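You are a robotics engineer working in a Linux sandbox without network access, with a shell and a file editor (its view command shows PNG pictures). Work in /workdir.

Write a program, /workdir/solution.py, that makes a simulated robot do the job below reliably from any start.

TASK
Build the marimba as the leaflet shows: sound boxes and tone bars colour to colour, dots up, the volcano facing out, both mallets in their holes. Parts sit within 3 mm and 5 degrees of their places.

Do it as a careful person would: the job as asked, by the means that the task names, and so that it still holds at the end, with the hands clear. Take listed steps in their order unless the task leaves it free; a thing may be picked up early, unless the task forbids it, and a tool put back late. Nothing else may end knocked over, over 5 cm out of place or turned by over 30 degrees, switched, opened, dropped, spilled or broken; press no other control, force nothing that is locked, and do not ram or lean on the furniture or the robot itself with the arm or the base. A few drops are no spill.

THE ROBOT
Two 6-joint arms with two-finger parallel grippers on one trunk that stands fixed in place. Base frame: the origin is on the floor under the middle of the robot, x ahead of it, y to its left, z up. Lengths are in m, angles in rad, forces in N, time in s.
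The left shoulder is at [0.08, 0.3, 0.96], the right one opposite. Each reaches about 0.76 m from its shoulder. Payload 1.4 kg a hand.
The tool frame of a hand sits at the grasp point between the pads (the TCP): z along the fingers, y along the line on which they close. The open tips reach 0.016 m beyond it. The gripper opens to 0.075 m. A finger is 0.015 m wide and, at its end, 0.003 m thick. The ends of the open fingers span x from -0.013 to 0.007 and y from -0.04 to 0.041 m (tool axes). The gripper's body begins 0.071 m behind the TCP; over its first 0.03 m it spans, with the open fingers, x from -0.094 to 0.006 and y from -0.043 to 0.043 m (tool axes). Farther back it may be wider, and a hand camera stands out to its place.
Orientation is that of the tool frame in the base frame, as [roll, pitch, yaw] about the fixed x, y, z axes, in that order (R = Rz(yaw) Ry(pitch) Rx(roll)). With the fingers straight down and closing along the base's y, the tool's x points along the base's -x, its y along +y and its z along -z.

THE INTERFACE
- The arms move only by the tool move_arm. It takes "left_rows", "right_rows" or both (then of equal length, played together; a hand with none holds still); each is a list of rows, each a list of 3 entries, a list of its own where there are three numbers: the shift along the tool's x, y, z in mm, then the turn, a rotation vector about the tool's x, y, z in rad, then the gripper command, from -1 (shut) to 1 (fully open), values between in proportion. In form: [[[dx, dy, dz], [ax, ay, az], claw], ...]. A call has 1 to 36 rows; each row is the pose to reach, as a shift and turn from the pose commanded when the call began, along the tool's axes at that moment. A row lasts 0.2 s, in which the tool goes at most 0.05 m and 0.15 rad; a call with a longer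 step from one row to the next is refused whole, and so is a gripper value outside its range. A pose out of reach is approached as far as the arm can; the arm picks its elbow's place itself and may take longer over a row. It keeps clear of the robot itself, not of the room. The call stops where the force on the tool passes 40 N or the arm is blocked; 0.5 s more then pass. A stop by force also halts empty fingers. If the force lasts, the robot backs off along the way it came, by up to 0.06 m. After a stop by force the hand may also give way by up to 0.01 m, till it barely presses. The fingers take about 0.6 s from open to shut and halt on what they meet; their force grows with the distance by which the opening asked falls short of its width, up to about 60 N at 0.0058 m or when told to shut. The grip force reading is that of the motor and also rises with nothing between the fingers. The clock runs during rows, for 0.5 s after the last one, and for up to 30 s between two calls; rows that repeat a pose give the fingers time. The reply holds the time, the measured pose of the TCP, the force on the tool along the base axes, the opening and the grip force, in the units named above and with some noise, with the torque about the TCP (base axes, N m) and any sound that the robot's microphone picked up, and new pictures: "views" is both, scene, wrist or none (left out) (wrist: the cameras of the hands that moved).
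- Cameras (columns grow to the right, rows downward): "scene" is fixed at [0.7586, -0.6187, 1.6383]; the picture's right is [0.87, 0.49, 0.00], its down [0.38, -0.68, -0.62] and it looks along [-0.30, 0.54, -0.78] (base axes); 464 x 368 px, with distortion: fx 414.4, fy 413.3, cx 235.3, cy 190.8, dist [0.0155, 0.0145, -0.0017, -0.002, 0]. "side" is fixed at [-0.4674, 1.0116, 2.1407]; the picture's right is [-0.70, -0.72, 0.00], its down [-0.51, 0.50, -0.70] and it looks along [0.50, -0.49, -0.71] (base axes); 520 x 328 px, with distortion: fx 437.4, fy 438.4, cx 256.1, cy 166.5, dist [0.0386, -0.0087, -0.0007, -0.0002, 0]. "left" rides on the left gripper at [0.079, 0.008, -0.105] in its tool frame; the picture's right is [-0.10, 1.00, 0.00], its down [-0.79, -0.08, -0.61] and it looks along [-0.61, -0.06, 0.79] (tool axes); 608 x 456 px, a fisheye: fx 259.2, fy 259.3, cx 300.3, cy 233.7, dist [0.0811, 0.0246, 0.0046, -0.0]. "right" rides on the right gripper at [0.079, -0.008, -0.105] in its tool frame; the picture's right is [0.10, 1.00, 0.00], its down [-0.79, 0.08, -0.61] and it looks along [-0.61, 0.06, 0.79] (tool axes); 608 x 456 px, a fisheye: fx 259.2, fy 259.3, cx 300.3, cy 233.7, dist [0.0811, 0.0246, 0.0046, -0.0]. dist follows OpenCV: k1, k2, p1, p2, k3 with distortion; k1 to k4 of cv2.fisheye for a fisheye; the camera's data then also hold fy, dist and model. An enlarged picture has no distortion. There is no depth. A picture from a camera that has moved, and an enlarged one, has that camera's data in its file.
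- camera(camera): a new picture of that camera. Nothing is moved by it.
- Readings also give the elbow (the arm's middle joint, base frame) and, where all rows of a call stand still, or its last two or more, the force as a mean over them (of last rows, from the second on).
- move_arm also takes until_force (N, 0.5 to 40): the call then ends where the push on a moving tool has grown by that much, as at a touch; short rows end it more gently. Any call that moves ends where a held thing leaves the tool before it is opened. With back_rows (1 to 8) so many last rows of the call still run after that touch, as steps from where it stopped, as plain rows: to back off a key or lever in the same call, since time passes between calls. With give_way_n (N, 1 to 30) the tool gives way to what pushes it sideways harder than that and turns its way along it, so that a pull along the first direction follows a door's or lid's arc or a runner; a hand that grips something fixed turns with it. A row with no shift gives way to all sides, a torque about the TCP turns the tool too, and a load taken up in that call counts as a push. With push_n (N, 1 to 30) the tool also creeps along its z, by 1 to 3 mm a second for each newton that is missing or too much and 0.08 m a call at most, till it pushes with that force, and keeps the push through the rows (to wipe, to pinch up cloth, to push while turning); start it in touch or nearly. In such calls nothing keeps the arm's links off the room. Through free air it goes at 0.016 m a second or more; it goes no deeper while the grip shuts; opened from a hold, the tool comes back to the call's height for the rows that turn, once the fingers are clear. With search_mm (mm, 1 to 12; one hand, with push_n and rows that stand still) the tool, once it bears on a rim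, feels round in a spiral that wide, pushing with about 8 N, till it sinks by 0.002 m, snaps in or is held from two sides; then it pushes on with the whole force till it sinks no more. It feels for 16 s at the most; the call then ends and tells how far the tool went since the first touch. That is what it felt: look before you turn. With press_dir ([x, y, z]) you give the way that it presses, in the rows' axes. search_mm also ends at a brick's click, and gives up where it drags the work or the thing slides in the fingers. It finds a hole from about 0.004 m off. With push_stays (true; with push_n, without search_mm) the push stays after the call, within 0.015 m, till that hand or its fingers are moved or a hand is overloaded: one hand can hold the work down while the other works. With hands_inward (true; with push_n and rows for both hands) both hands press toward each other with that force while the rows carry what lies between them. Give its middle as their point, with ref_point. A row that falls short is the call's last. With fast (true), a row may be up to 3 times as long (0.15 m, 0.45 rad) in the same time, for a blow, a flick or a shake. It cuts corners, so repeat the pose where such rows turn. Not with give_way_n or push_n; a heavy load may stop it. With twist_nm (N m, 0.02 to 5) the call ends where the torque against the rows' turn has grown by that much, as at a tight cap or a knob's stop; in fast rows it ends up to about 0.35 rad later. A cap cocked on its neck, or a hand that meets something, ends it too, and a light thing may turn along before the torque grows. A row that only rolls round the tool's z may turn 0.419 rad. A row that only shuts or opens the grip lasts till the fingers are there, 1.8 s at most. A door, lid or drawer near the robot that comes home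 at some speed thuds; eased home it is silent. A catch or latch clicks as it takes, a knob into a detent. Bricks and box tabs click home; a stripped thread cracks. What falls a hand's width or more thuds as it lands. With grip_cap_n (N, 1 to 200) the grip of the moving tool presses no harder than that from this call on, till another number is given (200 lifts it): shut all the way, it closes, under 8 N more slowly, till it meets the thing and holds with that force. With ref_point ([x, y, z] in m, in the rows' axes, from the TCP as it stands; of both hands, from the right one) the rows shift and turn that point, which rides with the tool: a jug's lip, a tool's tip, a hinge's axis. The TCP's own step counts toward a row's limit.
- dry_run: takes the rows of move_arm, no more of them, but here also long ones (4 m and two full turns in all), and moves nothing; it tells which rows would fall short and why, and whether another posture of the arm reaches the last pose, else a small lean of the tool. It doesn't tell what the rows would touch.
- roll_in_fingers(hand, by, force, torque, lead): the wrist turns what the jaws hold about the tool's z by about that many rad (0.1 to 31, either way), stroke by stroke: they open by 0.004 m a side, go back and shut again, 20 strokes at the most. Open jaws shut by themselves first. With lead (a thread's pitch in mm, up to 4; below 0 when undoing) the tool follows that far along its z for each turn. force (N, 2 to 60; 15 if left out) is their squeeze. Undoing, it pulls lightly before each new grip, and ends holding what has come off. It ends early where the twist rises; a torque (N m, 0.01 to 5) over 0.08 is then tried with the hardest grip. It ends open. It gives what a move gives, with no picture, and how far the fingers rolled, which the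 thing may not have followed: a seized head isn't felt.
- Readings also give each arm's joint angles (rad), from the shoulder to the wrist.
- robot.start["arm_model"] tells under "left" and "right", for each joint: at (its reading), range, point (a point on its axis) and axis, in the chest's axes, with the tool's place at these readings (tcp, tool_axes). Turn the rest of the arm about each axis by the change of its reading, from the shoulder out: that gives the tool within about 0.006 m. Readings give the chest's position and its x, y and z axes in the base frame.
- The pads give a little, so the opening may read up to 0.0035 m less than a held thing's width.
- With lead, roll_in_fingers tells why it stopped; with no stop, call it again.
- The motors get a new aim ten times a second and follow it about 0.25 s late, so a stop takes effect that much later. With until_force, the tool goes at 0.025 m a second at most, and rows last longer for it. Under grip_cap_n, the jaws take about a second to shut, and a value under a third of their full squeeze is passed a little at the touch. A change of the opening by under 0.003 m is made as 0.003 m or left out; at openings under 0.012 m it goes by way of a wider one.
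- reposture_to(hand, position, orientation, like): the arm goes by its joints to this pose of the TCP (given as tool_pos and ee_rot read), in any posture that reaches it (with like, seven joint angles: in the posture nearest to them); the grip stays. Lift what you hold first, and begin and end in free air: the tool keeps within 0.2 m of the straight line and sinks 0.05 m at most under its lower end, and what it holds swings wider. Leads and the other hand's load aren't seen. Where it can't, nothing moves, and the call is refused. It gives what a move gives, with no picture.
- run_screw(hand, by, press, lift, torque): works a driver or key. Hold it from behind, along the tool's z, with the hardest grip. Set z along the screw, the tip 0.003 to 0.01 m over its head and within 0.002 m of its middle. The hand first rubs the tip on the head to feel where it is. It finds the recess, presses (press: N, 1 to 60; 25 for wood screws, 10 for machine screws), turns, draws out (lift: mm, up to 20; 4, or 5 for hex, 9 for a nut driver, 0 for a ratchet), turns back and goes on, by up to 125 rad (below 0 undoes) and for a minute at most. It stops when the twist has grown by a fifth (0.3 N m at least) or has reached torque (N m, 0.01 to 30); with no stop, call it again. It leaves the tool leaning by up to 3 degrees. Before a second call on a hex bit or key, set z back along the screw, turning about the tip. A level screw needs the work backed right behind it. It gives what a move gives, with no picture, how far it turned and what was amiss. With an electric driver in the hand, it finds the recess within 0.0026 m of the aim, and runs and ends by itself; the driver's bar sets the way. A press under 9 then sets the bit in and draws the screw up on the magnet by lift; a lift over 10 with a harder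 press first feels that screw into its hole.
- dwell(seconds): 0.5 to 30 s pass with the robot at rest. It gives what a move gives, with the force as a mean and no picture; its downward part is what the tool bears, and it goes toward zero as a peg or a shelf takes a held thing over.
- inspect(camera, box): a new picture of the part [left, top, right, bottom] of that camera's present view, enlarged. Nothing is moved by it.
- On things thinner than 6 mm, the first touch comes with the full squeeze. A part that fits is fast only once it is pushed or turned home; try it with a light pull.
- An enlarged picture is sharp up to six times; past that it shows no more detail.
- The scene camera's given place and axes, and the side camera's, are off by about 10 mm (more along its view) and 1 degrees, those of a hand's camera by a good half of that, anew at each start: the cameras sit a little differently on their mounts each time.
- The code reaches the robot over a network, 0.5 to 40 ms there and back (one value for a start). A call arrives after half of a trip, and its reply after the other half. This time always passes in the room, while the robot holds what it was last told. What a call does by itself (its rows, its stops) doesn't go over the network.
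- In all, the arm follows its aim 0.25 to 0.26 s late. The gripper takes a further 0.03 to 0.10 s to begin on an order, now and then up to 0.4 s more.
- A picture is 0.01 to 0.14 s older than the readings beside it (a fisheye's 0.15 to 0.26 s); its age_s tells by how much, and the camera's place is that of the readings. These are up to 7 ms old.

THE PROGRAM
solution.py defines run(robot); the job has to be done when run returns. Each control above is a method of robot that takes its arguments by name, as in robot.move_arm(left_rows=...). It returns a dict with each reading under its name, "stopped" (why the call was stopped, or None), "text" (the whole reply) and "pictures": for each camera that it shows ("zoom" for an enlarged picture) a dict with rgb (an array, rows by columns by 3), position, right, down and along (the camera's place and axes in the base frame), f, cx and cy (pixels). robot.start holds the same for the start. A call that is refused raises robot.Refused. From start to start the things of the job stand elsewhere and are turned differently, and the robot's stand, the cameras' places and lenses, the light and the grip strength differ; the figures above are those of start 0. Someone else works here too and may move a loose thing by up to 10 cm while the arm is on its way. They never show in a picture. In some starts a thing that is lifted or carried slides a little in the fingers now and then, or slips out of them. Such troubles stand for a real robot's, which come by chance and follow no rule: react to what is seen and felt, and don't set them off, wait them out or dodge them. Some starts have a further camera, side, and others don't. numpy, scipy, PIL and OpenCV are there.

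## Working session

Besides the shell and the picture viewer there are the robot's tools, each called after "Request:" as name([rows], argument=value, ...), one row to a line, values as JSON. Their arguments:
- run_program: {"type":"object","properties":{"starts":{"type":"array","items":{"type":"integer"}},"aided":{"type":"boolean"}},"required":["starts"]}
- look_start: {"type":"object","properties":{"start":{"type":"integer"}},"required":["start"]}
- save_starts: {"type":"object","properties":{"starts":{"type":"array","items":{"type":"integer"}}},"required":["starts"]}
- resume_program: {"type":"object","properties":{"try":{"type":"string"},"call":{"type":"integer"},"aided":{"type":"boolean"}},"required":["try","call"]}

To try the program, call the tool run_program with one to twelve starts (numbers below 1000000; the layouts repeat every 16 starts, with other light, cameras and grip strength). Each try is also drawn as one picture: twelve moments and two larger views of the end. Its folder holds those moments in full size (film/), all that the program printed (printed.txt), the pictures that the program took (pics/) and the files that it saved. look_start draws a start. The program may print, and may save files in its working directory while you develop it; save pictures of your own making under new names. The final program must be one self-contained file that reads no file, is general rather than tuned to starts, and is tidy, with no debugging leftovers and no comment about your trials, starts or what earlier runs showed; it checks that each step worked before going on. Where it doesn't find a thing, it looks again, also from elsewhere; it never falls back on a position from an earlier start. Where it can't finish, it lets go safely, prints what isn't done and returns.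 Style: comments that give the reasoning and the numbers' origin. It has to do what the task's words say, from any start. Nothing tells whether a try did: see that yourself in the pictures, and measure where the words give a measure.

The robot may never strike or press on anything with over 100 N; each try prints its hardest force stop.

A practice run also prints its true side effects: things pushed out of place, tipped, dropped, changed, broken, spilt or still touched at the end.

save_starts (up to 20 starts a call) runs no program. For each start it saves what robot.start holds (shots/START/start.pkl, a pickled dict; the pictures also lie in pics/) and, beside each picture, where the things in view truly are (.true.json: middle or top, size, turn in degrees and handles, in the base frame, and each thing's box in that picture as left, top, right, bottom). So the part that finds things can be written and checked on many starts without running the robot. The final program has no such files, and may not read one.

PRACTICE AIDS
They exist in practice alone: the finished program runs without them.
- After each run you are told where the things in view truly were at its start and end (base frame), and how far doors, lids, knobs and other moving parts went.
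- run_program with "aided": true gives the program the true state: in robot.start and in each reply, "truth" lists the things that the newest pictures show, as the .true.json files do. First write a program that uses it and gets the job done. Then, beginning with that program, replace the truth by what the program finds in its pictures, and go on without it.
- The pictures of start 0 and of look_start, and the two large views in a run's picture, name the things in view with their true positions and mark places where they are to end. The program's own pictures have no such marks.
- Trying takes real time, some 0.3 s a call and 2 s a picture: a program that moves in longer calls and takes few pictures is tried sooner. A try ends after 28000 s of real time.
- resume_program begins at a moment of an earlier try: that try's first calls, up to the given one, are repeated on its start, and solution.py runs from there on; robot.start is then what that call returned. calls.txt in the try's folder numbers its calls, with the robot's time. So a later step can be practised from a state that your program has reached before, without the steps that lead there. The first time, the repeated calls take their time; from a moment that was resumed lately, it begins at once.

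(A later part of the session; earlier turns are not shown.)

```bash
cd /workdir; sed -n 1,290p src/g_world.py
```

```text
# ======================================================================================
# The world as the program knows it
# ======================================================================================

BAR_NAMES, BOX_NAMES = [f"{colour} bar" for colour in COLOURS], [f"{colour} box" for colour in COLOURS]
MALLET_NAMES = ["first mallet", "second mallet"]
# Each loose part with the paint that gives it away. The plainest colours come first, since a part
# that is found no longer misleads the search for the others.
PARTS = {names[k]: (shapes[k], COLOURS[k]) for names, shapes in ((BOX_NAMES, BOXES), (BAR_NAMES, BARS))
         for k in (3, 4, 5, 6, 7, 2, 0, 1)}
PARTS.update({"panel": (PANEL, "pine"), **{name: (MALLET, "head") for name in MALLET_NAMES}})

# Where each part belongs, in the frame's axes. A collar rests on the deck and a bar on the rails.
SEATS = {name: seat(slot_x(k), 0, DECK + 20 - box_length(k) / 2) for k, name in enumerate(BOX_NAMES)}
SEATS["panel"] = seat(0, -81.3, SILL + 33.5)
SEATS.update({name: seat(slot_x(k), 0, RAIL + 7.7) for k, name in enumerate(BAR_NAMES)})
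SEATS.update({name: seat(222, y, MALLET_FOOT) for name, y in zip(MALLET_NAMES, (32, -32))})

# Joint angles, the same for either arm: out of the way at the side, and a round of outlooks that
# keep the hand above everything and between them show the arm's half of the table from all sides.
HOME = np.array([-0.9, -0.1, 1.6, 1.4, 1.57, 0])
OUTLOOKS = np.array([[-0.05, 0.04, 1.73, 1.22, 1.99, -0.78], [-0.21, 0.33, 1.3, 1.11, 1.53, -1.38],
                     [0.06, 0.38, 1.2, 1.22, 1.34, -1.66], [0.42, 0.62, 1.1, 0.91, 1.89, -1.96],
                     [0.72, 0.49, 1.23, 1.44, 2.0, -1.96], [0.88, 0.2, 1.57, 1.3, 1.79, -1.96],
                     [0.08, -0.22, 1.97, 0.93, 1.31, -0.48], [0.32, -0.16, 1.86, 1.04, 1.19, 1.1],
                     [-0.54, -0.18, 2.07, 1.44, 0.95, 0.67]])
PAST_FINGERS = [110, 45, 490, 300]      # the part of a hand camera's picture that the hand leaves free
WORK_AREA = np.array([[0.13, -0.66], [0.87, 0.66]])
LYING = TABLE_TOP + 0.033               # the middle of a part on the table is lower, in the rack or the stand higher
GOOD_MATCH = 0.5                        # right poses reach 0.6 to 0.9, wrong ones stay under 0.4


def table_gains(views):
    """Gains for a camera's red, green and blue that make the bare table mid grey."""
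    colours = []
    for view in views:
        pixels = grid(*(np.arange(4, side - 4, 8) for side in view.size))
        rays = view.rays(pixels)
        x, y, _ = (view.eye + rays * ((TABLE_TOP - view.eye[2]) / np.minimum(rays[:, 2:], -1e-3))).T
        bare = (x > 0.3) & (x < 0.85) & (np.abs(y) < 0.6) & (trace(view.eye, rays, view.riders + view.others)[1] < 0)
        colours.append(view.raw[tuple(pixels[bare].astype(int).T[::-1])])
    colours = np.vstack(colours).astype(float)
    colours = colours[(colours.min(1) > 0.62 * colours.max(1)) & (colours[:, 1] > 60)]
    shadow, paper = np.percentile(colours[:, 1], (30, 75))
    return PAINTS["table"] / np.median(colours[(colours[:, 1] >= shadow) & (colours[:, 1] <= paper)], 0)


def places_within(low, high):
    """Points at which a coloured patch of a part may be: on the table, in the rack or on the frame."""
    low, high = np.maximum(low, WORK_AREA[0]), np.minimum(high, WORK_AREA[1])
    heights = TABLE_TOP + MM * np.array([12, 27, 45, 65, 85, 105, 125, 145, 165, 185])
    return grid(np.arange(low[0], high[0], 0.009), np.arange(low[1], high[1], 0.009), heights)


class World:
    """The frame's first found pose defines the base frame; the arms' error models take up the rest."""

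    def __init__(self, robot):
        self.robot = robot
        self.arms = {name: Arm(robot, name) for name in ("left", "right")}
        self.things = {"trunk": Thing("trunk", TRUNK, np.eye(4)), "table": Thing("table", TABLE, shift((0.14, 0, TABLE_TOP)))}
        self.gains, self.mounts = {}, {}        # each camera's white balance, and the fixed ones' true poses
        self.seated, self.suspects, self.missed = set(), set(), set()
        self.attempt, self.failures = None, []  # a thing, and the tool's pose in its axes: now, and where that went wrong

    def __getitem__(self, name):
        return self.things[name]

    @property
    def scene(self):
        return list(self.things.values())

    def other(self, arm):
        return self.arms["left" if arm.name == "right" else "right"]

    def holder(self, thing):
        return next((arm for arm in self.arms.values() if arm.held is thing), None)

    def group(self, thing):
        """A thing, and those that go along when it slides: what is fitted to it or stands in it."""
        if thing.name == "frame":
            return [thing] + [self[name] for name in self.seated]
        riders = [other for other in self.scene if other.name in PARTS and not self.holder(other) and thing.name in ("rack", "stand")]
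        return [thing] + [other for other in riders if other.centre[2] > LYING
                          and (np.abs(spot(inv(thing.T), other.centre)) < thing.shape.high - 0.012)[:2].all()]

    def slide(self, thing, T):
        change = T @ inv(thing.T)
        change = pose(rz(heading(change)), change[:3, 3])       # made exact, or rounding errors would feed on themselves
        for member in self.group(thing):
            member.T = change @ member.T

    @contextlib.contextmanager
    def supposing(self, thing, T):
        before = [(member, member.T) for member in self.group(thing)]
        self.slide(thing, T)
        yield
        for member, T in before:
            member.T = T

    def is_home(self, name):
        """Whether a part sits in its seat, to within what the task allows."""
        if name not in self.things or self.holder(self[name]):
            return False
        thing, home = self[name], self["frame"].T @ SEATS[name]
        R = home[:3, :3].T @ thing.T[:3, :3]
        along = 1 if name in MALLET_NAMES else R[0, 0] if name == "panel" else abs(R[0, 0])
        return norm(thing.centre - spot(home, thing.shape.middle)) < 3 * MM and min(along, R[2, 2]) > np.cos(5 * DEG)

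    def shunning(self, thing, tools):
        """A price for poses of the tool, in a thing's axes, that are like those that failed on it."""
        unlike = [norm(traits(tools) - traits(tool)) for failed, tool in self.failures if failed.name == thing.name]
        return sum((1.5 * np.exp(-far ** 2 / 4) for far in unlike), np.zeros(len(tools)))

    def space(self, arm, without=(), other=None):
        """What is in an arm's way; `other` is a posture to reckon the other arm in."""
        mate = self.other(arm)
        links = mate.links(mate.q if other is None else other, mate.width)
        for link in links if mate.held and other is None else ():
            link.T = mate.held.T @ inv(mate.tool @ mate.hold) @ link.T     # the hand is where its load was seen
        things = [thing for thing in self.scene if thing is not arm.held and thing not in without]
        return Space(arm, things + links, self["table"].T[0, 3])

    def travel(self, arm, q, opening=None):
        """Nearly all such moves end within 9 mm. Otherwise the count of the commanded pose is off, or something is in the way."""
        q, opening = np.clip(q, arm.lowest, arm.highest), arm.opening if opening is None else opening
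        goal = arm.tool_at(q)
        try:
            rows = Route(self.space(arm), arm.q, q, arm.width if arm.held else opening, arm.load).rows()
            arm.trail = [arm.q]
            arm.follow(rows, opening)
            if gap(arm.tool, goal)[0] > 9 * MM:
                arm.start_afresh()
                arm.glide(goal)
            if gap(arm.tool, goal)[0] > 15 * MM:
                raise Setback(f"the {arm.name} arm has met something")
        except Setback:
            self.retrace(arm)
            raise

    def retrace(self, arm):
        """Go back a little the way that the arm came, into the open if that isn't far."""
        space, trail = self.space(arm), np.array(arm.trail)
        trail = trail[norm((trail - arm.q) * LEVERS).argmin()::-1]
        far = norm((trail - arm.q) * LEVERS)
        room = np.minimum(space.room(trail, arm.width), space.load_room(trail, arm.load) if arm.held else 1)
        arm.follow(trail[:leading((far < 0.03) | (room < 5 * MM) & (far < 0.2)) + 1])

    def back_out(self, arm):
        """Leave a tight place by the best straight way."""
        space = self.space(arm)
        room = min(space.room(arm.q[None], arm.width)[0], space.load_room(arm.q[None], arm.load)[0] if arm.held else 1)
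        way = room < 2 * MM and space.way_out(arm.tool, arm.width, arm.load)
        if way:
            arm.glide(shift(way.direction * way.length) @ arm.tool)

    def park(self, arm):
        if np.abs(arm.q - HOME).max() > 0.1:
            self.travel(arm, HOME)

    # ---- pictures

    def picture(self, camera, box):
        reply = self.robot.inspect(camera=camera, box=[int(side) for side in box])
        postures = {name: (arm.motors, arm.lash, arm.width) for name, arm in self.arms.items()}
        view = View(reply["pictures"]["zoom"], camera, postures, self.gains.get(camera, 1))
        view.T = self.mounts.get(camera, view.T)
        return self.put_arms(view)

    def put_arms(self, view):
        """Tell a view where the robot's links were when it was taken."""
        view.riders, view.others = [], []
        for name, (motors, lash, width) in view.postures.items():
            arm = self.arms[name]
            links = arm.links(motors + arm.give(motors, lash, arm.errors), width)
            if name == view.camera:
                view.T, view.riders = links[2].T @ arm.lens, links[:3]
            else:
                view.others += links
        return view

    def freedom_of(self, view, on_hand=False):
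        basis = self.arms[view.camera].expect(view, on_hand)
        freedom = Freedom([self.put_arms(view)], view.T)
        freedom.basis, freedom.members = basis, [view] if on_hand else freedom.members
        return freedom

    def tiles(self, camera):
        """The work area as a fixed camera sees it, in pictures about half a metre wide."""
        whole = View(self.robot.start["pictures"][camera])
        corners = whole.project(grid((0.17, 0.87), (-0.6, 0.6), (TABLE_TOP, TABLE_TOP + 0.06)))[0]
        low, high = np.maximum(corners.min(0), 0), np.minimum(corners.max(0), whole.size)
        counts = np.maximum(np.round((high - low) * norm(whole.eye - [0.5, 0, TABLE_TOP]) / (0.5 * whole.f)), 1)
        step = (high - low) / counts
        return [self.picture(camera, np.r_[np.maximum(low + k * step - 6, 0), np.minimum(low + (k + 1) * step + 6, whole.size)])
                for k in grid(*map(np.arange, counts))]

    def close_ups(self, point, reach=0.12):
        """Pictures of a place by those fixed cameras that have a clear sight of some of it."""
        views, links = [], [link for arm in self.arms.values() for link in arm.links(arm.q, arm.width)]
        for camera, T in self.mounts.items():
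            whole, points = View(self.robot.start["pictures"][camera]), point + grid(*[(-0.04, 0, 0.04)] * 2, [0])
            whole.T = T
            (pixel, depth), sight = whole.project(point), points - whole.eye
            if whole.holds(pixel, 10) and (trace(whole.eye, unit(sight), links)[0] > norm(sight)).mean() > 0.3:
                half = max(reach * whole.f / depth, whole.size[0] / 12)
                views.append(self.picture(camera, np.r_[np.maximum(pixel - half, 0), np.minimum(pixel + half, whole.size)]))
        return views

    def survey(self):
        """Pictures of the whole table, by the fixed cameras and from the arms' outlooks. A low hand rises first."""
        for arm in self.arms.values():
            if arm.tool[2, 3] < 1:
                rise = shift(np.outer(np.linspace(0, 1.02 - arm.tool[2, 3], 6)[1:], UP)) @ arm.tool
                arm.follow(np.clip(arm.solve(rise)[0], arm.lowest, arm.highest))
        for arm in self.arms.values():
            self.park(arm)
        views = [view for camera in ("scene", "side") if camera in self.robot.start["pictures"] for view in self.tiles(camera)]
        for arm in self.arms.values():
            for q in OUTLOOKS:
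                self.travel(arm, q, FULL_OPENING)
                views.append(self.picture(arm.name, PAST_FINGERS))
            self.park(arm)
        return views

    # ---- the first look round

    def take_stock(self, views):
        """Find the frame, calibrate the cameras on it, then find everything else."""
        cameras = {view.camera: [other for other in views if other.camera == view.camera] for view in views}
        for camera, own in cameras.items():
            self.gains[camera] = table_gains(own)
            for view in own:
                view.balance(self.gains[camera])
        self.find_frame(cameras)
        views = []
        for camera, own in cameras.items():
            views += self.calibrate(self.arms[camera], own) if camera in self.arms else self.register(own)
        for view in views:
            if view.camera not in self.arms:
                self.put_arms(view)
        self["trunk"].T = shift(np.mean([arm.errors[BASE][:3] for arm in self.arms.values()], 0))
        self.find_furniture(views)
        self.find_parts(PARTS, views, places_within(*WORK_AREA), (2, 4, 8))
        for arm in self.arms.values():
            for view in cameras[arm.name][::3]:
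                self.find_fingers(arm, view)
        return views

    def find_frame(self, cameras):
        """Colours from all sides place it roughly. Then single pictures, each fitted to the edges by
        itself since no camera's pose is known well yet, vote on which end is which and where it is."""
        evidence, frame = Evidence(sum(cameras.values(), []), self.scene), Thing("frame", FRAME, None)
        poses = flat_poses(np.arange(0.3, 0.8, 0.025), np.arange(-0.35, 0.36, 0.025), np.arange(0, 360, 9) * DEG)
        guesses = np.array(flat_guesses(evidence, FRAME, poses, 6, 0.015))
        frame.T = guess = guesses[evidence.score(FRAME, guesses, 1000)[0].argmax()]
        self.things["frame"], votes = frame, []
        voters = [view for camera, own in cameras.items() for view in self.by_frame_seen(own)[:3 if camera in self.arms else 1]]
        for frame.T in (guess, guess @ shift(FRAME.middle) @ HALF_TURN @ shift(-FRAME.middle)):
            votes.append([])
            for view in voters:
                eye, freedom = view.T, Freedom([view], shift(frame.centre), 0.014, (0.03, 0.03, 0.045))
                fit_roughly([view], [frame], self.scene, [freedom], 1500, 10)
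                fit([view], [frame], self.scene, [freedom])
                agreement, count = match([view], frame, self.scene)
                if agreement > GOOD_MATCH and count > 80:
                    votes[-1].append((agreement - GOOD_MATCH, eye @ inv(view.T) @ frame.T))
                view.T = eye
                self.put_arms(view)
        votes = max(votes, key=lambda votes: sum(weight for weight, _ in votes))
        if not votes:
            raise Setback("the frame isn't in sight")
        mean = sum(weight * T for weight, T in votes)
        frame.T = flat_poses(*mean[:2, 3:] / mean[3, 3], [heading(mean)])[0]

    def by_frame_seen(self, views):
        return sorted(views, key=lambda view: -(~Edges(view, [self["frame"]], self.scene).plain).sum())

    def register(self, views):
        """Correct a fixed camera's pose (given to about 10 mm and 1 degree) by the frame's edges."""
        frame, freedom = self["frame"], Freedom(views, views[0].T, 0.012, 0.018)
        fit_roughly(views, [frame], self.scene, [freedom], 1500, 10)
        fit(views, [frame], self.scene, [freedom])
        if match(views, frame, self.scene)[0] < GOOD_MATCH + 0.05:
            return []
        self.mounts[views[0].camera] = views[0].T
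        return views

    def calibrate(self, arm, views):
        """Learn an arm's errors from its pictures of the frame, those that show the most of it first."""
```

```bash
cd /workdir; sed -n 291,560p src/g_world.py
```

```text
        frame, left = self["frame"], self.by_frame_seen(views)
        for view in left + left:
            if view in left:
                freedoms = [self.freedom_of(view)]
                if norm(freedoms[0].basis[3:]).max() > 0.012:
                    fit_roughly([view], [frame], self.scene, freedoms, 1500, 10)
                fit([view], [frame], self.scene, freedoms)
                covariance = fit_finely([view], [frame], self.scene, freedoms, (3, 2))
                agreement, count = match([view], frame, self.scene)
                if agreement > GOOD_MATCH and count > 40:
                    arm.learn(freedoms[0].moved, covariance)
                    left.remove(view)
        if len(left) > len(views) - 3:
            raise Setback(f"the {arm.name} hand's camera can't be matched to the frame")
        for view in left:
            self.freedom_of(view)
        return views

    def find_fingers(self, arm, view):
        """The fingers in a hand camera's picture tell how that camera sits on the hand."""
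        freedom = self.freedom_of(view, on_hand=True)
        covariance = fit([view], view.riders[:2], self.scene, [freedom])
        TRACE('fingers', view, freedom.basis @ freedom.moved, [match([view], finger, self.scene) for finger in view.riders[:2]])
        if min(match([view], finger, self.scene)[0] for finger in view.riders[:2]) > GOOD_MATCH:
            arm.learn(freedom.moved, covariance)

    def find_furniture(self, views):
        """The table begins where the grey share of a line across the room rises most above that of all nearer lines."""
        evidence, xs = Evidence(views, self.scene), np.arange(0.14, 0.45, 0.005)
        points = grid(xs, np.arange(-0.55, 0.55, 0.01), [TABLE_TOP])
        votes = [evidence.read(chart, points.T, PAINT["table"], rivals=[PAINT["unknown"]])[:2] for chart in evidence.charts]
        line, gain = (np.concatenate(column) for column in zip(*votes))
        line = line * len(xs) // len(points)
        shares = 0.25 + np.bincount(line, gain >= 0, len(xs)) / np.maximum(np.bincount(line, None, len(xs)), 1)
        TRACE('edge', np.round(100 * shares[:44] - 25).astype(int).tolist())
        self["table"].T[0, 3] = xs[2 + np.argmax([shares[k:k + 4].min() / shares[:k - 1].max() for k in range(2, len(xs) - 4)])]
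        facing_robot = np.arange(-135, -44, 7.5) * DEG
        for name, shape, step, poses in (
                ("leaflet", LEAFLET, 0.015, flat_poses(np.arange(0.5, 0.95, 0.03), np.arange(-0.6, 0.6, 0.03), facing_robot)),
                ("rack", RACK, 0.01, flat_poses(np.arange(0.17, 0.6, 0.015), np.arange(-0.3, 0.3, 0.03), facing_robot))):
            evidence, thing = Evidence(views, self.scene), Thing(name, shape, None)
            if choose(thing, flat_guesses(evidence, shape, poses, 3, step), views, evidence, self.scene, True)[0] > 0:
                self.things[name] = thing

    def find_parts(self, names, views, places, counts=(2, 4, 8, 16)):
        """Seek loose parts, with more guesses each round for those that are still missing."""
        before = {name: [self.things.pop(name).T] for name in names if name in self.things}
        places = places[places[:, 0] > self["table"].T[0, 3] - 0.04]
        if "leaflet" in self.things:
            places = places[LEAFLET.depth_inside(carry(inv(self["leaflet"].T), places)) < -0.02]
        for count in counts:
            for name in [name for name in names if name not in self.things]:
                # A bar whose dot isn't found may lie on it.
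                shape, paint = PARTS[name][0], PAINT["bar" if count == 16 and name in BAR_NAMES else PARTS[name][1]]
                if name == "panel" and name not in before:
                    self.find_stand(views, places, count)
                evidence, thing = Evidence(views, self.scene), Thing(name, shape, None)
                guesses = before.get(name, []) + self.usual_poses(name) + loose_guesses(evidence, shape, paint, places, count)
                guesses = [thing.T for thing.T in guesses if evidence.lead(thing, paint) > -0.3]
                gain, agreement = choose(thing, guesses, views, evidence, self.scene)
                TRACE('part', count, name, gain, agreement, thing, guesses and evidence.lead(thing, paint))
                if gain > 0 and agreement > GOOD_MATCH - 0.02 * (min(count, 8) - 4) and evidence.lead(thing, paint) > 0:
                    self.things[name] = thing
        for name in names:
            if name in self.things:
                polish(self[name], views, self.scene)
        return [name for name in names if name not in self.things]

    def usual_poses(self, name):
        """A part may be in its seat, in the stand, or in one of the rack's slots or end holes."""
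        poses = [self["frame"].T @ SEATS[name]]
        if name == "panel" and "stand" in self.things:
            poses += [self["stand"].T @ IN_STAND, self["stand"].T @ IN_STAND @ HALF_TURN]
        if name in MALLET_NAMES and "rack" in self.things:
            poses += [self["rack"].T @ seat(x, 0, 8) for x in (-222, 222)]
        if name in BOX_NAMES and "rack" in self.things:
            poses += [self["rack"].T @ seat(x, 0, 8 + box_length(BOX_NAMES.index(name)) / 2) for x in range(-175, 200, 50)]
        return poses

    def find_stand(self, views, places, count):
        """The stand is plain wood, so it is sought together with the panel in it."""
        scene = [thing for thing in self.scene if thing.name != "stand"]
        evidence, both = Evidence(views, scene), Thing("stand", STANDING_PANEL, None)
        places, guesses = places[np.abs(places[:, 2] - TABLE_TOP - 0.05) < 0.025], []
        for place in evidence.spots(PAINT["pine"], places, count // 2) + evidence.spots(PAINT["cream"], places, count):
            poses = flat_poses(*(place[:2, None] + np.arange(-0.06, 0.061, 0.008)), np.arange(0, 180, 10) * DEG)
            guesses += flat_guesses(evidence.near(place, 7), both.shape, poses, 1, 0.005)
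        gain, agreement = choose(both, guesses + [T @ HALF_TURN for T in guesses], views, evidence, scene, True)
        TRACE('part', count, 'stand', gain, agreement, both, 0)
        if gain > 0 and agreement > GOOD_MATCH:
            self.things["stand"] = Thing("stand", STAND, both.T)

    # ---- keeping track

    def leeway(self, thing, doubt, arm):
        """How a thing may have moved: in the plane of this arm's pads, flat on the table, or any way."""
        turn = doubt / min(thing.shape.radius, 0.15)
        if arm.held is thing:
            return Freedom([thing], thing.T @ inv(arm.hold) @ shift(PINCH), (doubt, 0.3 * MM, doubt), (0.008, turn, 0.008))
        level = lain_down(thing) if thing.name in PARTS else thing.T
        if level is not None and thing.away_from(level) < 0.1 * MM:
            return sliding(self.group(thing) if thing.name == "frame" else [thing], doubt, turn)
        return Freedom([thing], shift(thing.centre), doubt, turn)

    def look(self, arm, wanted=(), close_up=None):
        """A picture by an arm's camera (and close-ups of a place by the fixed ones) corrects the arm and all
        that it shows, together. What doesn't fit becomes a suspect; for a wanted thing that is a setback."""
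        views = [self.picture(arm.name, PAST_FINGERS)] + ([] if close_up is None else self.close_ups(close_up))
        eye, scene = self.freedom_of(views[0]), self.scene
        arm.carry_along()
        eye.members += [arm.held] if arm.held else []
        shown = [thing for thing in scene if thing.name not in ("table", "trunk", "leaflet")]
        counts = sum(np.bincount(Edges(view, shown, scene, 12).owner, minlength=len(scene)) for view in views)
        sought = [thing for thing in shown if thing in wanted
                  or counts[scene.index(thing)] > 8 and thing.name not in self.suspects]
        own = {thing: self.leeway(thing, thing.doubt, arm) for thing in sought if thing.name not in self.seated}
        freedoms = [eye, *own.values()] + [Freedom([view], shift(close_up), 1.2 * MM, 0.001) for view in views[1:]]
        if sought:
            fit_finely(views, sought, scene, freedoms, (8, 4), 400)
        for thing in (thing for thing in wanted if thing in own):
            agreement = match(views, thing, scene)[0]
            for doubt, enough in ((3 * MM, 0.75), (10 * MM, 0.55), (25 * MM, 0.4)):
                if agreement < enough and (doubt < 20 * MM or thing is arm.held):
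                    before = [(member, member.T) for member in own[thing].members]
                    fit(views, [thing], scene, [self.leeway(thing, doubt, arm)])
                    found = match(views, thing, scene)[0]
                    if found > agreement + 0.02 + 6 * doubt:
                        agreement = found
                    else:
                        for member, T in before:
                            member.T = T
            if agreement < 0.62 and thing.shape in BOXES and not self.holder(thing) and lain_down(thing) is not None:
                before, thing.T = thing.T, quarter_rolled(thing)
                if polish(thing, views, scene) < agreement + 0.12:
                    thing.T = before
        if sought:
            covariance = fit_finely(views, sought, scene, freedoms, (4, 2), 400)
            scores = dict(zip(sought, matches(views, sought, scene)))
            if arm.held:
                arm.hold = inv(views[0].riders[2].T) @ arm.held.T
            if sum((score - 0.4) * count for thing, (score, count) in scores.items() if thing is not arm.held) > 0:
                arm.learn(eye.moved, covariance[:6, :6])
            for thing, (score, count) in scores.items():
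                if thing.name not in self.seated and is_amiss(thing, score, count, views, scene, thing in wanted):
                    self.suspects.add(thing.name)
                elif count > 60:
                    self.suspects.discard(thing.name)
                    thing.doubt = max(thing.doubt / 2, 0.4 * MM if thing.name == "frame" else MM)
            arm.carry_along()
            TRACE('look', arm, views, sought, scores, eye, own, wanted)
        for thing in wanted:
            if thing.name in self.suspects:
                raise Setback(f"the {thing.name} isn't where it should be")
        return views

    def track(self, thing, views, reach):
        """Find a thing again that has slid to within `reach` of where it is believed to be."""
        group = self.group(thing)
        scene, lead = [other for other in self.scene if other not in group], max(group, key=lambda member: member.shape.radius)
        offsets, before = np.linspace(-1, 1, 9 + 4 * int(reach / 0.05)), lead.T
        x, y, turn = grid(offsets * reach, offsets * reach, offsets * min(1.5 * reach / lead.shape.radius, 1)).T
        poses = pose(rz(turn), lead.centre + np.c_[x, y, 0 * x]) @ shift(-lead.centre) @ before
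        evidence = Evidence(views, scene)
        choose(lead, [before] + flat_guesses(evidence, lead.shape, poses, 3, reach / len(offsets)), views, evidence, scene, True)
        for member in group:
            member.T, member.doubt = member.T if member is lead else lead.T @ inv(before) @ member.T, 3 * MM

    def lose(self, arm):
        """What has slipped out of a hand is taken to be on the table below it, until it is found."""
        thing, arm.held = arm.held, None
        thing.T = shift((TABLE_TOP + 0.01 - thing.centre[2]) * UP) @ thing.T
        self.suspects.add(thing.name)

    def find_in_hand(self, arm):
        """Seek a part that has slid far in the fingers: it can only have moved in the plane of the pads."""
        thing, tool, before = arm.held, arm.tool, arm.hold
        views = [self.picture(arm.name, PAST_FINGERS)] + self.close_ups(tool[:3, 3], 0.2)
        scene = [other for other in self.scene if other is not thing]
        evidence, offsets = Evidence(views, scene), np.linspace(-0.03, 0.03, 11)
        x, z, turn = grid(offsets, offsets, np.arange(-90, 91, 6) * DEG).T
        poses = tool @ shift(PINCH) @ pose(ry(turn), np.c_[x, 0 * x, z]) @ shift(-PINCH) @ arm.hold
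        found = []
        for thing.T in distinct(poses, evidence.score(thing.shape, poses, 100)[0], 4, thing.shape, 0.008):
            arm.hold = inv(tool) @ thing.T
            fit(views, [thing], self.scene, [self.leeway(thing, 5 * MM, arm)])
            found.append((match(views, thing, self.scene)[0], inv(tool) @ thing.T))
        agreement, hold = max(found, key=lambda entry: entry[0])
        arm.hold = hold if agreement > GOOD_MATCH else before
        arm.carry_along()
        TRACE('in hand', thing.name, agreement)
        if agreement > GOOD_MATCH:
            self.suspects.discard(thing.name)
        return agreement > GOOD_MATCH

    def outlooks_on(self, places):
        """The free arms' outlooks that show some places best, three for each place."""
        options, chosen = [(arm, q) for arm in self.arms.values() if not arm.held for q in OUTLOOKS], set()
        fixed = [thing for thing in self.scene if thing.name not in self.suspects]
        for place in places:
            points, worth = place + grid(*[(-0.06, -0.02, 0.02, 0.06)] * 2, [0]), []
            for arm, q in options:
                lens = arm.tool_at(q) @ arm.lens
                sight = points - lens[:3, 3]
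                ahead = unit(sight) @ lens[:3, :3] @ unit((0, -0.3, 1)) > 0.8
                worth.append((ahead & (trace(lens[:3, 3], unit(sight), fixed)[0] > norm(sight) - 0.02)) @ (1 / norm(sight)))
            chosen |= set(np.argsort(worth)[-3:])
        return [options[k] for k in sorted(chosen)]

    def review(self, everywhere=False):
        """Look for the suspects from elsewhere: near where they were, or else all over the table, then also for what is missing."""
        names = [name for name in dict.fromkeys([*self.things, *PARTS]) if not self.holder(self.things.get(name, self))
                 and (name in self.suspects if name in self.things else everywhere)]
        places = [] if everywhere else [self[name].centre for name in names]
        places = [place if place[2] < TABLE_TOP + 0.16 else np.append(place[:2], TABLE_TOP + 0.05) for place in places]
        for arm in self.arms.values():
            self.park(arm)
        views = ([view for camera in self.mounts for view in self.tiles(camera)] if everywhere
                 else [view for place in places for view in self.close_ups(place, 0.2)])
        options = [(arm, q) for arm in self.arms.values() if not arm.held for q in OUTLOOKS]
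        for arm, q in options if everywhere else self.outlooks_on(places):
            self.park(self.other(arm))
            self.travel(arm, q, FULL_OPENING)
            views += self.look(arm)
        names += [name for name in self.suspects - set(names) if everywhere and not self.holder(self[name])]
        for name in names:
            if name not in PARTS:
                self.track(self[name], views, 0.11)
        self.seated -= set(names)
        near = [places_within(place[:2] - 0.17, place[:2] + 0.17) for place in places] or [places_within(*WORK_AREA)]
        missing = self.find_parts([name for name in PARTS if name in names], views, np.vstack(near))
        self.suspects -= set(names)
        self.seated |= {name for name in names if name in PARTS and self.is_home(name)}
        TRACE('reviewed', names, 'everywhere' if everywhere else 'near', 'missing', missing)
        if missing and not everywhere:
            self.review(True)
        elif missing:
            self.missed |= set(missing)
            raise Setback(f"the {missing[0]} isn't in sight")

    def all_home(self):
        """A last look at the marimba from several sides. A part that fits the pictures far better somewhere
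        other than in its seat no longer counts as fitted. The boxes, seen home before, are under the bars now."""
        frame, views = self["frame"], []
        for arm, q in self.outlooks_on(carry(frame.T, [(x, 0, RAIL * MM) for x in (-0.13, 0.13)])):
            self.park(self.other(arm))
            self.travel(arm, q, FULL_OPENING)
            views += self.look(arm, [frame])
        for name in self.seated - set(BOX_NAMES):
            thing, before = self[name], self[name].T
            at_home = match(views, thing, self.scene)[0]
            agreement = polish(thing, views, self.scene)
            TRACE('final', name, round(at_home, 2), round(agreement, 2), self.is_home(name))
            if self.is_home(name) or agreement < at_home + 0.15:
                thing.T = before
            else:
                self.seated.discard(name)
        return len(self.seated) == len(PARTS) and not self.suspects


def is_amiss(thing, agreement, count, views, scene, wanted):
    """Edges fade in shadow and gloss, so where they agree poorly the colours have a say. A part in its
    true place gains 1 to 4 in log odds, and one that is gone loses as much."""
    if count < (25 if wanted else 50) or agreement > GOOD_MATCH + 0.05:
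        return False
    total, seen = Evidence(views, [other for other in scene if other is not thing]).score(thing.shape, thing.T[None], 600)[:, 0]
    TRACE('doubt', thing.name, agreement, count, total / (seen + 2))
    return agreement + 0.12 * total / (seen + 2) < (0.36 if wanted else 0.2)
```

```bash
cd /workdir; cat src/f_find.py; cat dev/kinsim.py; cat dev/sub.py
```

```text
# ======================================================================================
# Finding things: poses are tried out against the colours of many pictures at once
# ======================================================================================

class Evidence:
    """What some views show that a scene doesn't account for."""

    def __init__(self, views, scene):
        self.charts = [(view, *view.chart(scene)) for view in views]

    def near(self, point, most):
        """Keep the views that show that place best."""
        def worth(chart):
            points = point + grid(*[(-0.025, 0, 0.025)] * 3)
            return self.read(chart, points.T, 0)[0].size / max(norm(chart[0].eye - point) / chart[0].f, 0.0007) ** 0.5

        chosen = Evidence([], [])
        chosen.charts = sorted(self.charts, key=worth, reverse=True)[:most]
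        return chosen

    @staticmethod
    def read(chart, points, paints, normals=None, rivals=()):
        """For those of the points (3, n) that are in sight: their index, the gain in log odds if they had
        these paints rather than the scene's or a rival one, and how squarely and closely they are seen."""
        view, depth, expected = chart
        sight = points - view.eye[:, None].astype(np.float32)
        x, y, z = view.T[:3, :3].T.astype(np.float32) @ sight
        scale = view.f / np.maximum(z, 1e-3)
        u, v = x * scale + np.float32(view.centre[0] + 0.5), y * scale + np.float32(view.centre[1] + 0.5)
        facing = np.ones_like(z) if normals is None else -(normals * sight).sum(0)
        index = np.nonzero((z > 0.03) & (u > 0) & (u < view.size[0]) & (v > 0) & (v < view.size[1]) & (facing > 0))[0]
        u, v, far = u[index].astype(int), v[index].astype(int), np.sqrt(x[index] ** 2 + y[index] ** 2 + z[index] ** 2)
        cell = v // view.CELL * depth.shape[1] + u // view.CELL
        # Where rivals are named, only the known counts as a background: the room may have any colour.
        clear = (far < depth.ravel()[cell] + 0.004) & (depth.ravel()[cell] < (5 if rivals else 10))
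        index, far, codes = index[clear], far[clear], view.codes[v[clear], u[clear]]
        gain = (ODDS[codes, paints if np.isscalar(paints) else paints[index]]
                - np.max([ODDS[codes, other] for other in (expected.ravel()[cell[clear]], *rivals)], 0))
        return index, gain, facing[index] / far * np.minimum(1, (0.0012 * view.f / far) ** 2)

    def score(self, shape, T, count=150):
        """For poses (n, 4, 4): the gain summed over the surface in sight, and that surface (cm2)."""
        skin, R = shape.skin[:count], T[:, :3, :3].astype(np.float32)
        points = np.moveaxis(R @ skin.T.astype(np.float32) + T[:, :3, 3:].astype(np.float32), 1, 0).reshape(3, -1)
        normals = np.moveaxis(R @ shape.skin_normals[:count].T.astype(np.float32), 1, 0).reshape(3, -1)
        paints, total, seen = np.tile(shape.skin_paints[:count], len(T)), 0, 0
        for chart in self.charts:
            index, gain, weight = self.read(chart, points, paints, normals)
            total = total + np.bincount(index // len(skin), gain * weight, len(T))
            seen = seen + np.bincount(index // len(skin), weight, len(T))
        return np.array([total, seen]) * shape.area * 1e4 / len(skin)

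    def lead(self, thing, paint):
        """By how much a note's colour fits a thing's patches of it better than the table, wood or another note's."""
        if paint >= len(COLOURS):
            return 1.0
        patch = thing.shape.skin_paints == paint
        points = carry(thing.T, thing.shape.skin[patch]).T
        normals = thing.T[:3, :3] @ thing.shape.skin_normals[patch].T
        rivals = [paint, PAINT["table"], PAINT["wood"]] + list(range(len(COLOURS)))
        sums = np.array([[(gain @ weight, weight.sum()) for _, gain, weight in
                          (self.read(chart, points, rival, normals) for chart in self.charts)] for rival in rivals]).sum(1)
        return (sums[0, 0] - sums[np.not_equal(rivals, paint), 0].max()) / (sums[0, 1] + 1)

    def spots(self, paint, points, count):
        """The points that look most like a paint from all sides, at least 35 mm apart."""
        heat, found, columns = np.zeros(len(points)), [], np.ascontiguousarray(points.T, np.float32)
        for chart in self.charts:
            index, gain, _ = self.read(chart, columns, paint, rivals=(PAINT["unknown"], PAINT["wood"]))
            heat[index] += np.where(gain > 0, gain, 0.6 * gain)
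        while len(found) < count and heat.max() > 0:
            found.append(points[heat.argmax()])
            heat[norm(points - found[-1]) < 0.035] = 0
        return found

    def climb(self, shape, T, shifts, turns, count=150, rounds=6, tries=120):
        """Cross-entropy search for a better pose, never sunk into the table."""
        rng, spread = np.random.default_rng(0), np.concatenate([np.broadcast_to(shifts, 3), np.broadcast_to(turns, 3)])
        for _ in range(rounds):
            twists = rng.standard_normal((tries, 6)) * spread * (np.arange(tries) > 0)[:, None]
            middle = spot(T, shape.middle)
            trials = pose(rexp(twists[:, 3:]), middle + twists[:, :3]) @ shift(-middle) @ T
            if spread[2]:
                trials[:, 2, 3] += np.maximum(TABLE_TOP - carry(trials, shape.hull)[..., 2].min(1), 0)
            order = np.argsort(-self.score(shape, trials, count)[0])
            T, spread = trials[order[0]], 0.3 * spread + 0.55 * np.sqrt((twists[order[:tries // 8]] ** 2).mean(0))
        return T


def flat_poses(xs, ys, yaws):
    x, y, yaw = grid(xs, ys, yaws).T
    return pose(rz(yaw), np.c_[x, y, np.full(len(x), TABLE_TOP)])


def sliding(things, shifts, turn):
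    """The freedom of things that lie on the table."""
    return Freedom(things, shift(things[0].centre), (shifts, shifts, 0), (0, 0, turn))


def distinct(poses, scores, count, shape, apart):
    """The best poses whose points lie, on average, at least `apart` from those of a better one."""
    chosen, points, scores = [], carry(poses, shape.skin[:12]), np.array(scores, float)
    while len(chosen) < count and np.isfinite(scores.max()):
        best = scores.argmax()
        chosen.append(poses[best])
        scores[norm(points - points[best]).mean(1) < apart] = -np.inf
    return chosen


def flat_guesses(evidence, shape, poses, count, step):
    """The best few of many poses on the table, each improved."""
    scores = np.concatenate([evidence.score(shape, part, 80)[0] for part in np.array_split(poses, len(poses) // 1500 + 1)])
    return [evidence.climb(shape, T, (step, step, 0), (0, 0, step / shape.radius), 400, tries=40)
            for T in distinct(poses, scores, count, shape, 3 * step)]


def loose_guesses(evidence, shape, paint, places, count=3):
    """Likely poses of a small part that has a patch of this paint, in any attitude. Most parts
    lie on the table or stand upright, so most of the poses tried do."""
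    rng, guesses = np.random.default_rng(0), []
    marks = shape.skin[shape.skin_paints == paint]
    sides = np.array([np.eye(3), np.eye(3), rx(np.pi), rx(np.pi / 2), rx(-np.pi / 2), ry(np.pi / 2), ry(-np.pi / 2)])
    for place in evidence.spots(paint, places, count):
        local = evidence.near(place, 7)
        level = rz(rng.uniform(0, 2 * np.pi, 1100)) @ sides[rng.integers(len(sides), size=1100)]
        R = np.concatenate([level, Rotation.random(900, rng).as_matrix()])
        poses = pose(R, place - np.einsum("nij,nj->ni", R, marks[rng.integers(len(marks), size=len(R))]))
        height = carry(poses, shape.hull)[..., 2].min(1) - TABLE_TOP
        poses[:, 2, 3] -= height * ((height < 0) | (np.arange(len(R)) < len(level)) & (height < 0.012))
        scores = local.score(shape, poses, 60)[0] - 1e6 * (height < -0.012)
        guesses += [(score, local, T) for T in distinct(poses, scores, 4, shape, 0.015)
                    for score in local.score(shape, T[None])[0]]
    guesses.sort(key=lambda guess: -guess[0])
    return [local.climb(shape, T, 0.005, 0.15) for _, local, T in guesses[:2 * count]]


def lain_down(thing):
    """If a thing is close to lying on a side of its hull, on the table, that very pose."""
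    shape, R = thing.shape, thing.T[:3, :3]
    down = R @ shape.sides[(shape.sides @ R[2]).argmin()]
    T = shift(thing.centre) @ pose(rexp(np.cross(down, -UP))) @ shift(-thing.centre) @ thing.T
    T[2, 3] += TABLE_TOP - carry(T, shape.hull)[:, 2].min()
    return T if down[2] < -0.95 and norm(carry(T, shape.hull) - carry(thing.T, shape.hull)).max() < 0.007 else None


def polish(thing, views, scene, flat=False):
    """Fit a thing's edges in the views that show it best. Lying flat is far likelier than nearly so."""
    scene = [other for other in scene if other is not thing] + [thing]
    sized = [(len(Edges(view, [thing], scene, spacing=12)), k) for k, view in enumerate(views)
             if view.holds(view.project(thing.centre)[0], -thing.shape.radius * view.f / 0.2)]
    views = [views[k] for size, k in sorted(sized, reverse=True)[:6] if size > 4]
    if not views:
        return 0.0
    turn, tilted = 0.003 / thing.shape.radius, (-1, None)
    if not flat:
        fit(views, [thing], scene, [Freedom([thing], shift(thing.centre), 0.003, 1.5 * turn)])
        tilted, level = (match(views, thing, scene)[0], thing.T), lain_down(thing)
        if level is None:
            return tilted[0]
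        thing.T = level
    fit(views, [thing], scene, [sliding([thing], 0.004 if flat else 0.002, turn)])
    agreement = match(views, thing, scene)[0]
    if agreement < tilted[0] - 0.12:
        agreement, thing.T = tilted
    return agreement


def quarter_rolled(thing):
    T = thing.T @ pose(rz(np.pi / 2))
    return shift((carry(thing.T, thing.shape.hull)[:, 2].min() - carry(T, thing.shape.hull)[:, 2].min()) * UP) @ T


def choose(thing, guesses, views, evidence, scene, flat=False):
    """Move a thing to the guess that fits best in colours and edges; gives its mean gain and its match.
    A box is nearly square, so it is also tried on its other side."""
    def tried(T):
        thing.T = T
        edges = polish(thing, views, scene, flat)
        total, seen = evidence.score(thing.shape, thing.T[None], 600)[:, 0]
        return total * (edges + 0.2) ** np.sign(total), total / (seen + 5), edges, thing.T

    if not guesses:
        return 0, 0
    scores = evidence.score(thing.shape, np.array(guesses), 400)[0]
    good = scores >= scores.max() - 0.4 * abs(scores.max())
    best = max(map(tried, distinct(np.array(guesses)[good], scores[good], 4, thing.shape, 0.004)), key=lambda result: result[0])
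    if thing.shape in BOXES and not flat:
        thing.T = best[3]
        best = max(best, tried(evidence.climb(thing.shape, quarter_rolled(thing), 0.003, 0.04, rounds=3)), key=lambda result: result[0])
    _, gain, edges, thing.T = best
    return gain, edges
"offline run of the job's logic with a perfect robot and no pictures"
from d2 import *
import traceback,re
V=os.environ.get('V');L=lib.__dict__;OUT=[];T0=time.time();ROWS=[0]
def tr(kind,*A):
    if kind=='do':
        what,t,p=A;n=t.name.replace(' box','B').replace(' bar','b').replace(' mallet','M')
        if what=='take': OUT.append(f'| {n} {p.start.arm.name[0].upper()}{p.cost:.1f}')
        elif what=='held': OUT.append('lay' if not p else 'H' if p.meetings else f'p{p.cost:.1f}')
        elif what=='rake':
            if not OUT[-1].startswith(('| '+n,'| ASIDE')): OUT.append(f'| RAKE {n} {p.arm.name[0].upper()}{p.cost:.1f}')
        elif what=='back': OUT.append('| BACK')
        elif what=='aside': OUT.append(f'| ASIDE {n}')
        else: OUT.append(f'| {"drag" if p.press else "push"}{"*" if p.arm.held else ""} {n} {p.arm.name[0].upper()}({p.move[0]*1000:.0f},{p.move[1]*1000:.0f})')
    elif kind=='options': OUT.append(str(A[0]).replace('np.float64','').replace('(','').replace(')','').replace(' ',''))
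    elif kind=='search' and V=='2' and (A[1]>4 or not np.isfinite(A[3])): OUT.append(f'<{A[0]} {A[1]} {A[3]} {A[4]}>{A[5]}>')
L['TRACE']=tr
def follow(s,path,opening=None,rest=1,force=0):
    s.__dict__.setdefault('trail',[]).extend(path);ROWS[0]+=len(path)+3.5;s.lash=np.zeros(6);m=path[-1]
    for _ in range(3): m=path[-1]-s.give(m,s.lash,s.errors)
    s.motors=m
    if opening is not None and not s.held: s.width=s.opening=float(opening)
    s.carry_along()
def grip(s,o): s.opening=s.width=o if o else s.want-1.5*MM
def haul(s,move,press,drag): s.follow([s.solve(shift(move)@s.tool)[0]]);return move
Arm.start_afresh=lambda s:0;Arm.send=lambda s,aims,o:grip(s,o);Arm.follow=follow;Arm.grip=grip;Arm.haul=haul;Arm.settle=lambda s,goal,*a,**k:(s.follow([s.solve(goal)[0]]) if len(a)<3 else 0,0)[1]
_close=close_on
def close(w,arm,t,stop): arm.want=stop.grasp.width[0];_close(w,arm,t,stop)
L['close_on']=close
RNG=[None];NOISE=float(os.environ.get('NOISE',0))
_nudge=nudge
def noisy(w,t,plan):
    T0=t.T;_nudge(w,t,plan);g=w.group(t);rng=RNG[0];others=[o for o in w.scene if o not in g and not w.holder(o) and o.shape is not TABLE]
    loose=[o for o in others if o.name in PARTS and o.centre[2]<.77];firm=solid([o for o in others if o not in loose]);went=(t.centre-spot(T0,t.shape.middle))
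    if NOISE:
        T1=t.T;own=blocks_at(solid(g),inv(T1));c1=clearance(blocks_at(own,T1[None]),firm,MM)[0];L_=norm(plan.move)*plan.follows
        for k in range(30):
            T=blend(T0,T1,rng.uniform(.35,1.2) if plan.press else rng.uniform(.75,1.05));c=spot(T,t.shape.middle)
            T=pose(rz(rng.normal()*.2*L_/t.shape.radius),c+np.append(rng.normal(0,(.05 if plan.press else .12)*L_,2),0))@shift(-c)@T
            if clearance(blocks_at(own,T[None]),firm,MM)[0]>min(c1,0)-MM: w.slide(t,T);break
    for o in loose:
        d=unit((o.centre-t.centre)*[1,1,0]) if t.name in PARTS else unit(went*[1,1,0]);n=0
        while distance(o,t,MM)<-1.5*MM and n<80 and abs(o.centre[2]-t.centre[2])<(.008 if t.shape in BOXES and o.shape in BOXES else 1): o.T=shift(2*MM*d)@o.T;n+=1
    if t.centre[0]<w['table'].T[0,3]-.005: OUT.append('FELL')
L['nudge']=noisy
def look(s,arm,wanted=(),close_up=None): s.suspects.clear();return []
World.look=look;World.track=lambda *a:0;World.picture=lambda *a:0;World.close_ups=lambda *a:[]
def simulate(s):
    global T0
    RNG[0]=np.random.default_rng(int(NOISE));N=[0];HIST=[];OUT.clear();ROWS[0]=0;T0=time.time();w,_=restore(s,False);job=Job(w.robot);job.world=w
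    for a in w.arms.values(): a.follow([HOME],.075)
    bad=0
    for k in range(110):
        if V and OUT[N[0]:]: print(f'{time.time()-T0:.0f}s',*OUT[N[0]:],flush=True);N[0]=len(OUT)
        HIST.append({n:t.T for n,t in w.things.items()});pickle.dump(HIST,open(f'/tmp/hist{s}.pkl','wb'))
        try:
            w.attempt=None
            if not job.step(): break
        except Setback as e:
            OUT.append(f'!!{e}');bad+=1
            if w.attempt: w.failures.append(w.attempt)
            if bad>4 or "can't be reached" in str(e): break
        except Exception: traceback.print_exc();break
    print(f'L{s} seated {len(w.seated)} {time.time()-T0:.0f}s sim {ROWS[0]*.2:.0f}s',re.sub(r'\| \w+ [LR][0-3]\.. (H )?p[01]\.. ?','.',' '.join(OUT)),flush=True);pickle.dump({n:t.T for n,t in w.things.items()},open(f'/tmp/end{s}.pkl','wb'));return job
if __name__=='__main__':
    for s in map(int,sys.argv[1:]): simulate(s)
def sub(f,a,b):
    f=f if '/' in f else __import__('glob').glob(f'/workdir/src/{f}_*.py')[0]
    s=open(f).read();assert s.count(a)==1,(f,a[:60],s.count(a));open(f,'w').write(s.replace(a,b))
def cut(f,a,b,new):
    "replace from the start of a up to the start of b (or the end)"
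    f=f if '/' in f else __import__('glob').glob(f'/workdir/src/{f}_*.py')[0]
    s=open(f).read();assert s.count(a)==1,(f,a[:60],s.count(a));i=s.index(a);j=s.index(b,i+1) if b else len(s);open(f,'w').write(s[:i]+new+s[j:])
```

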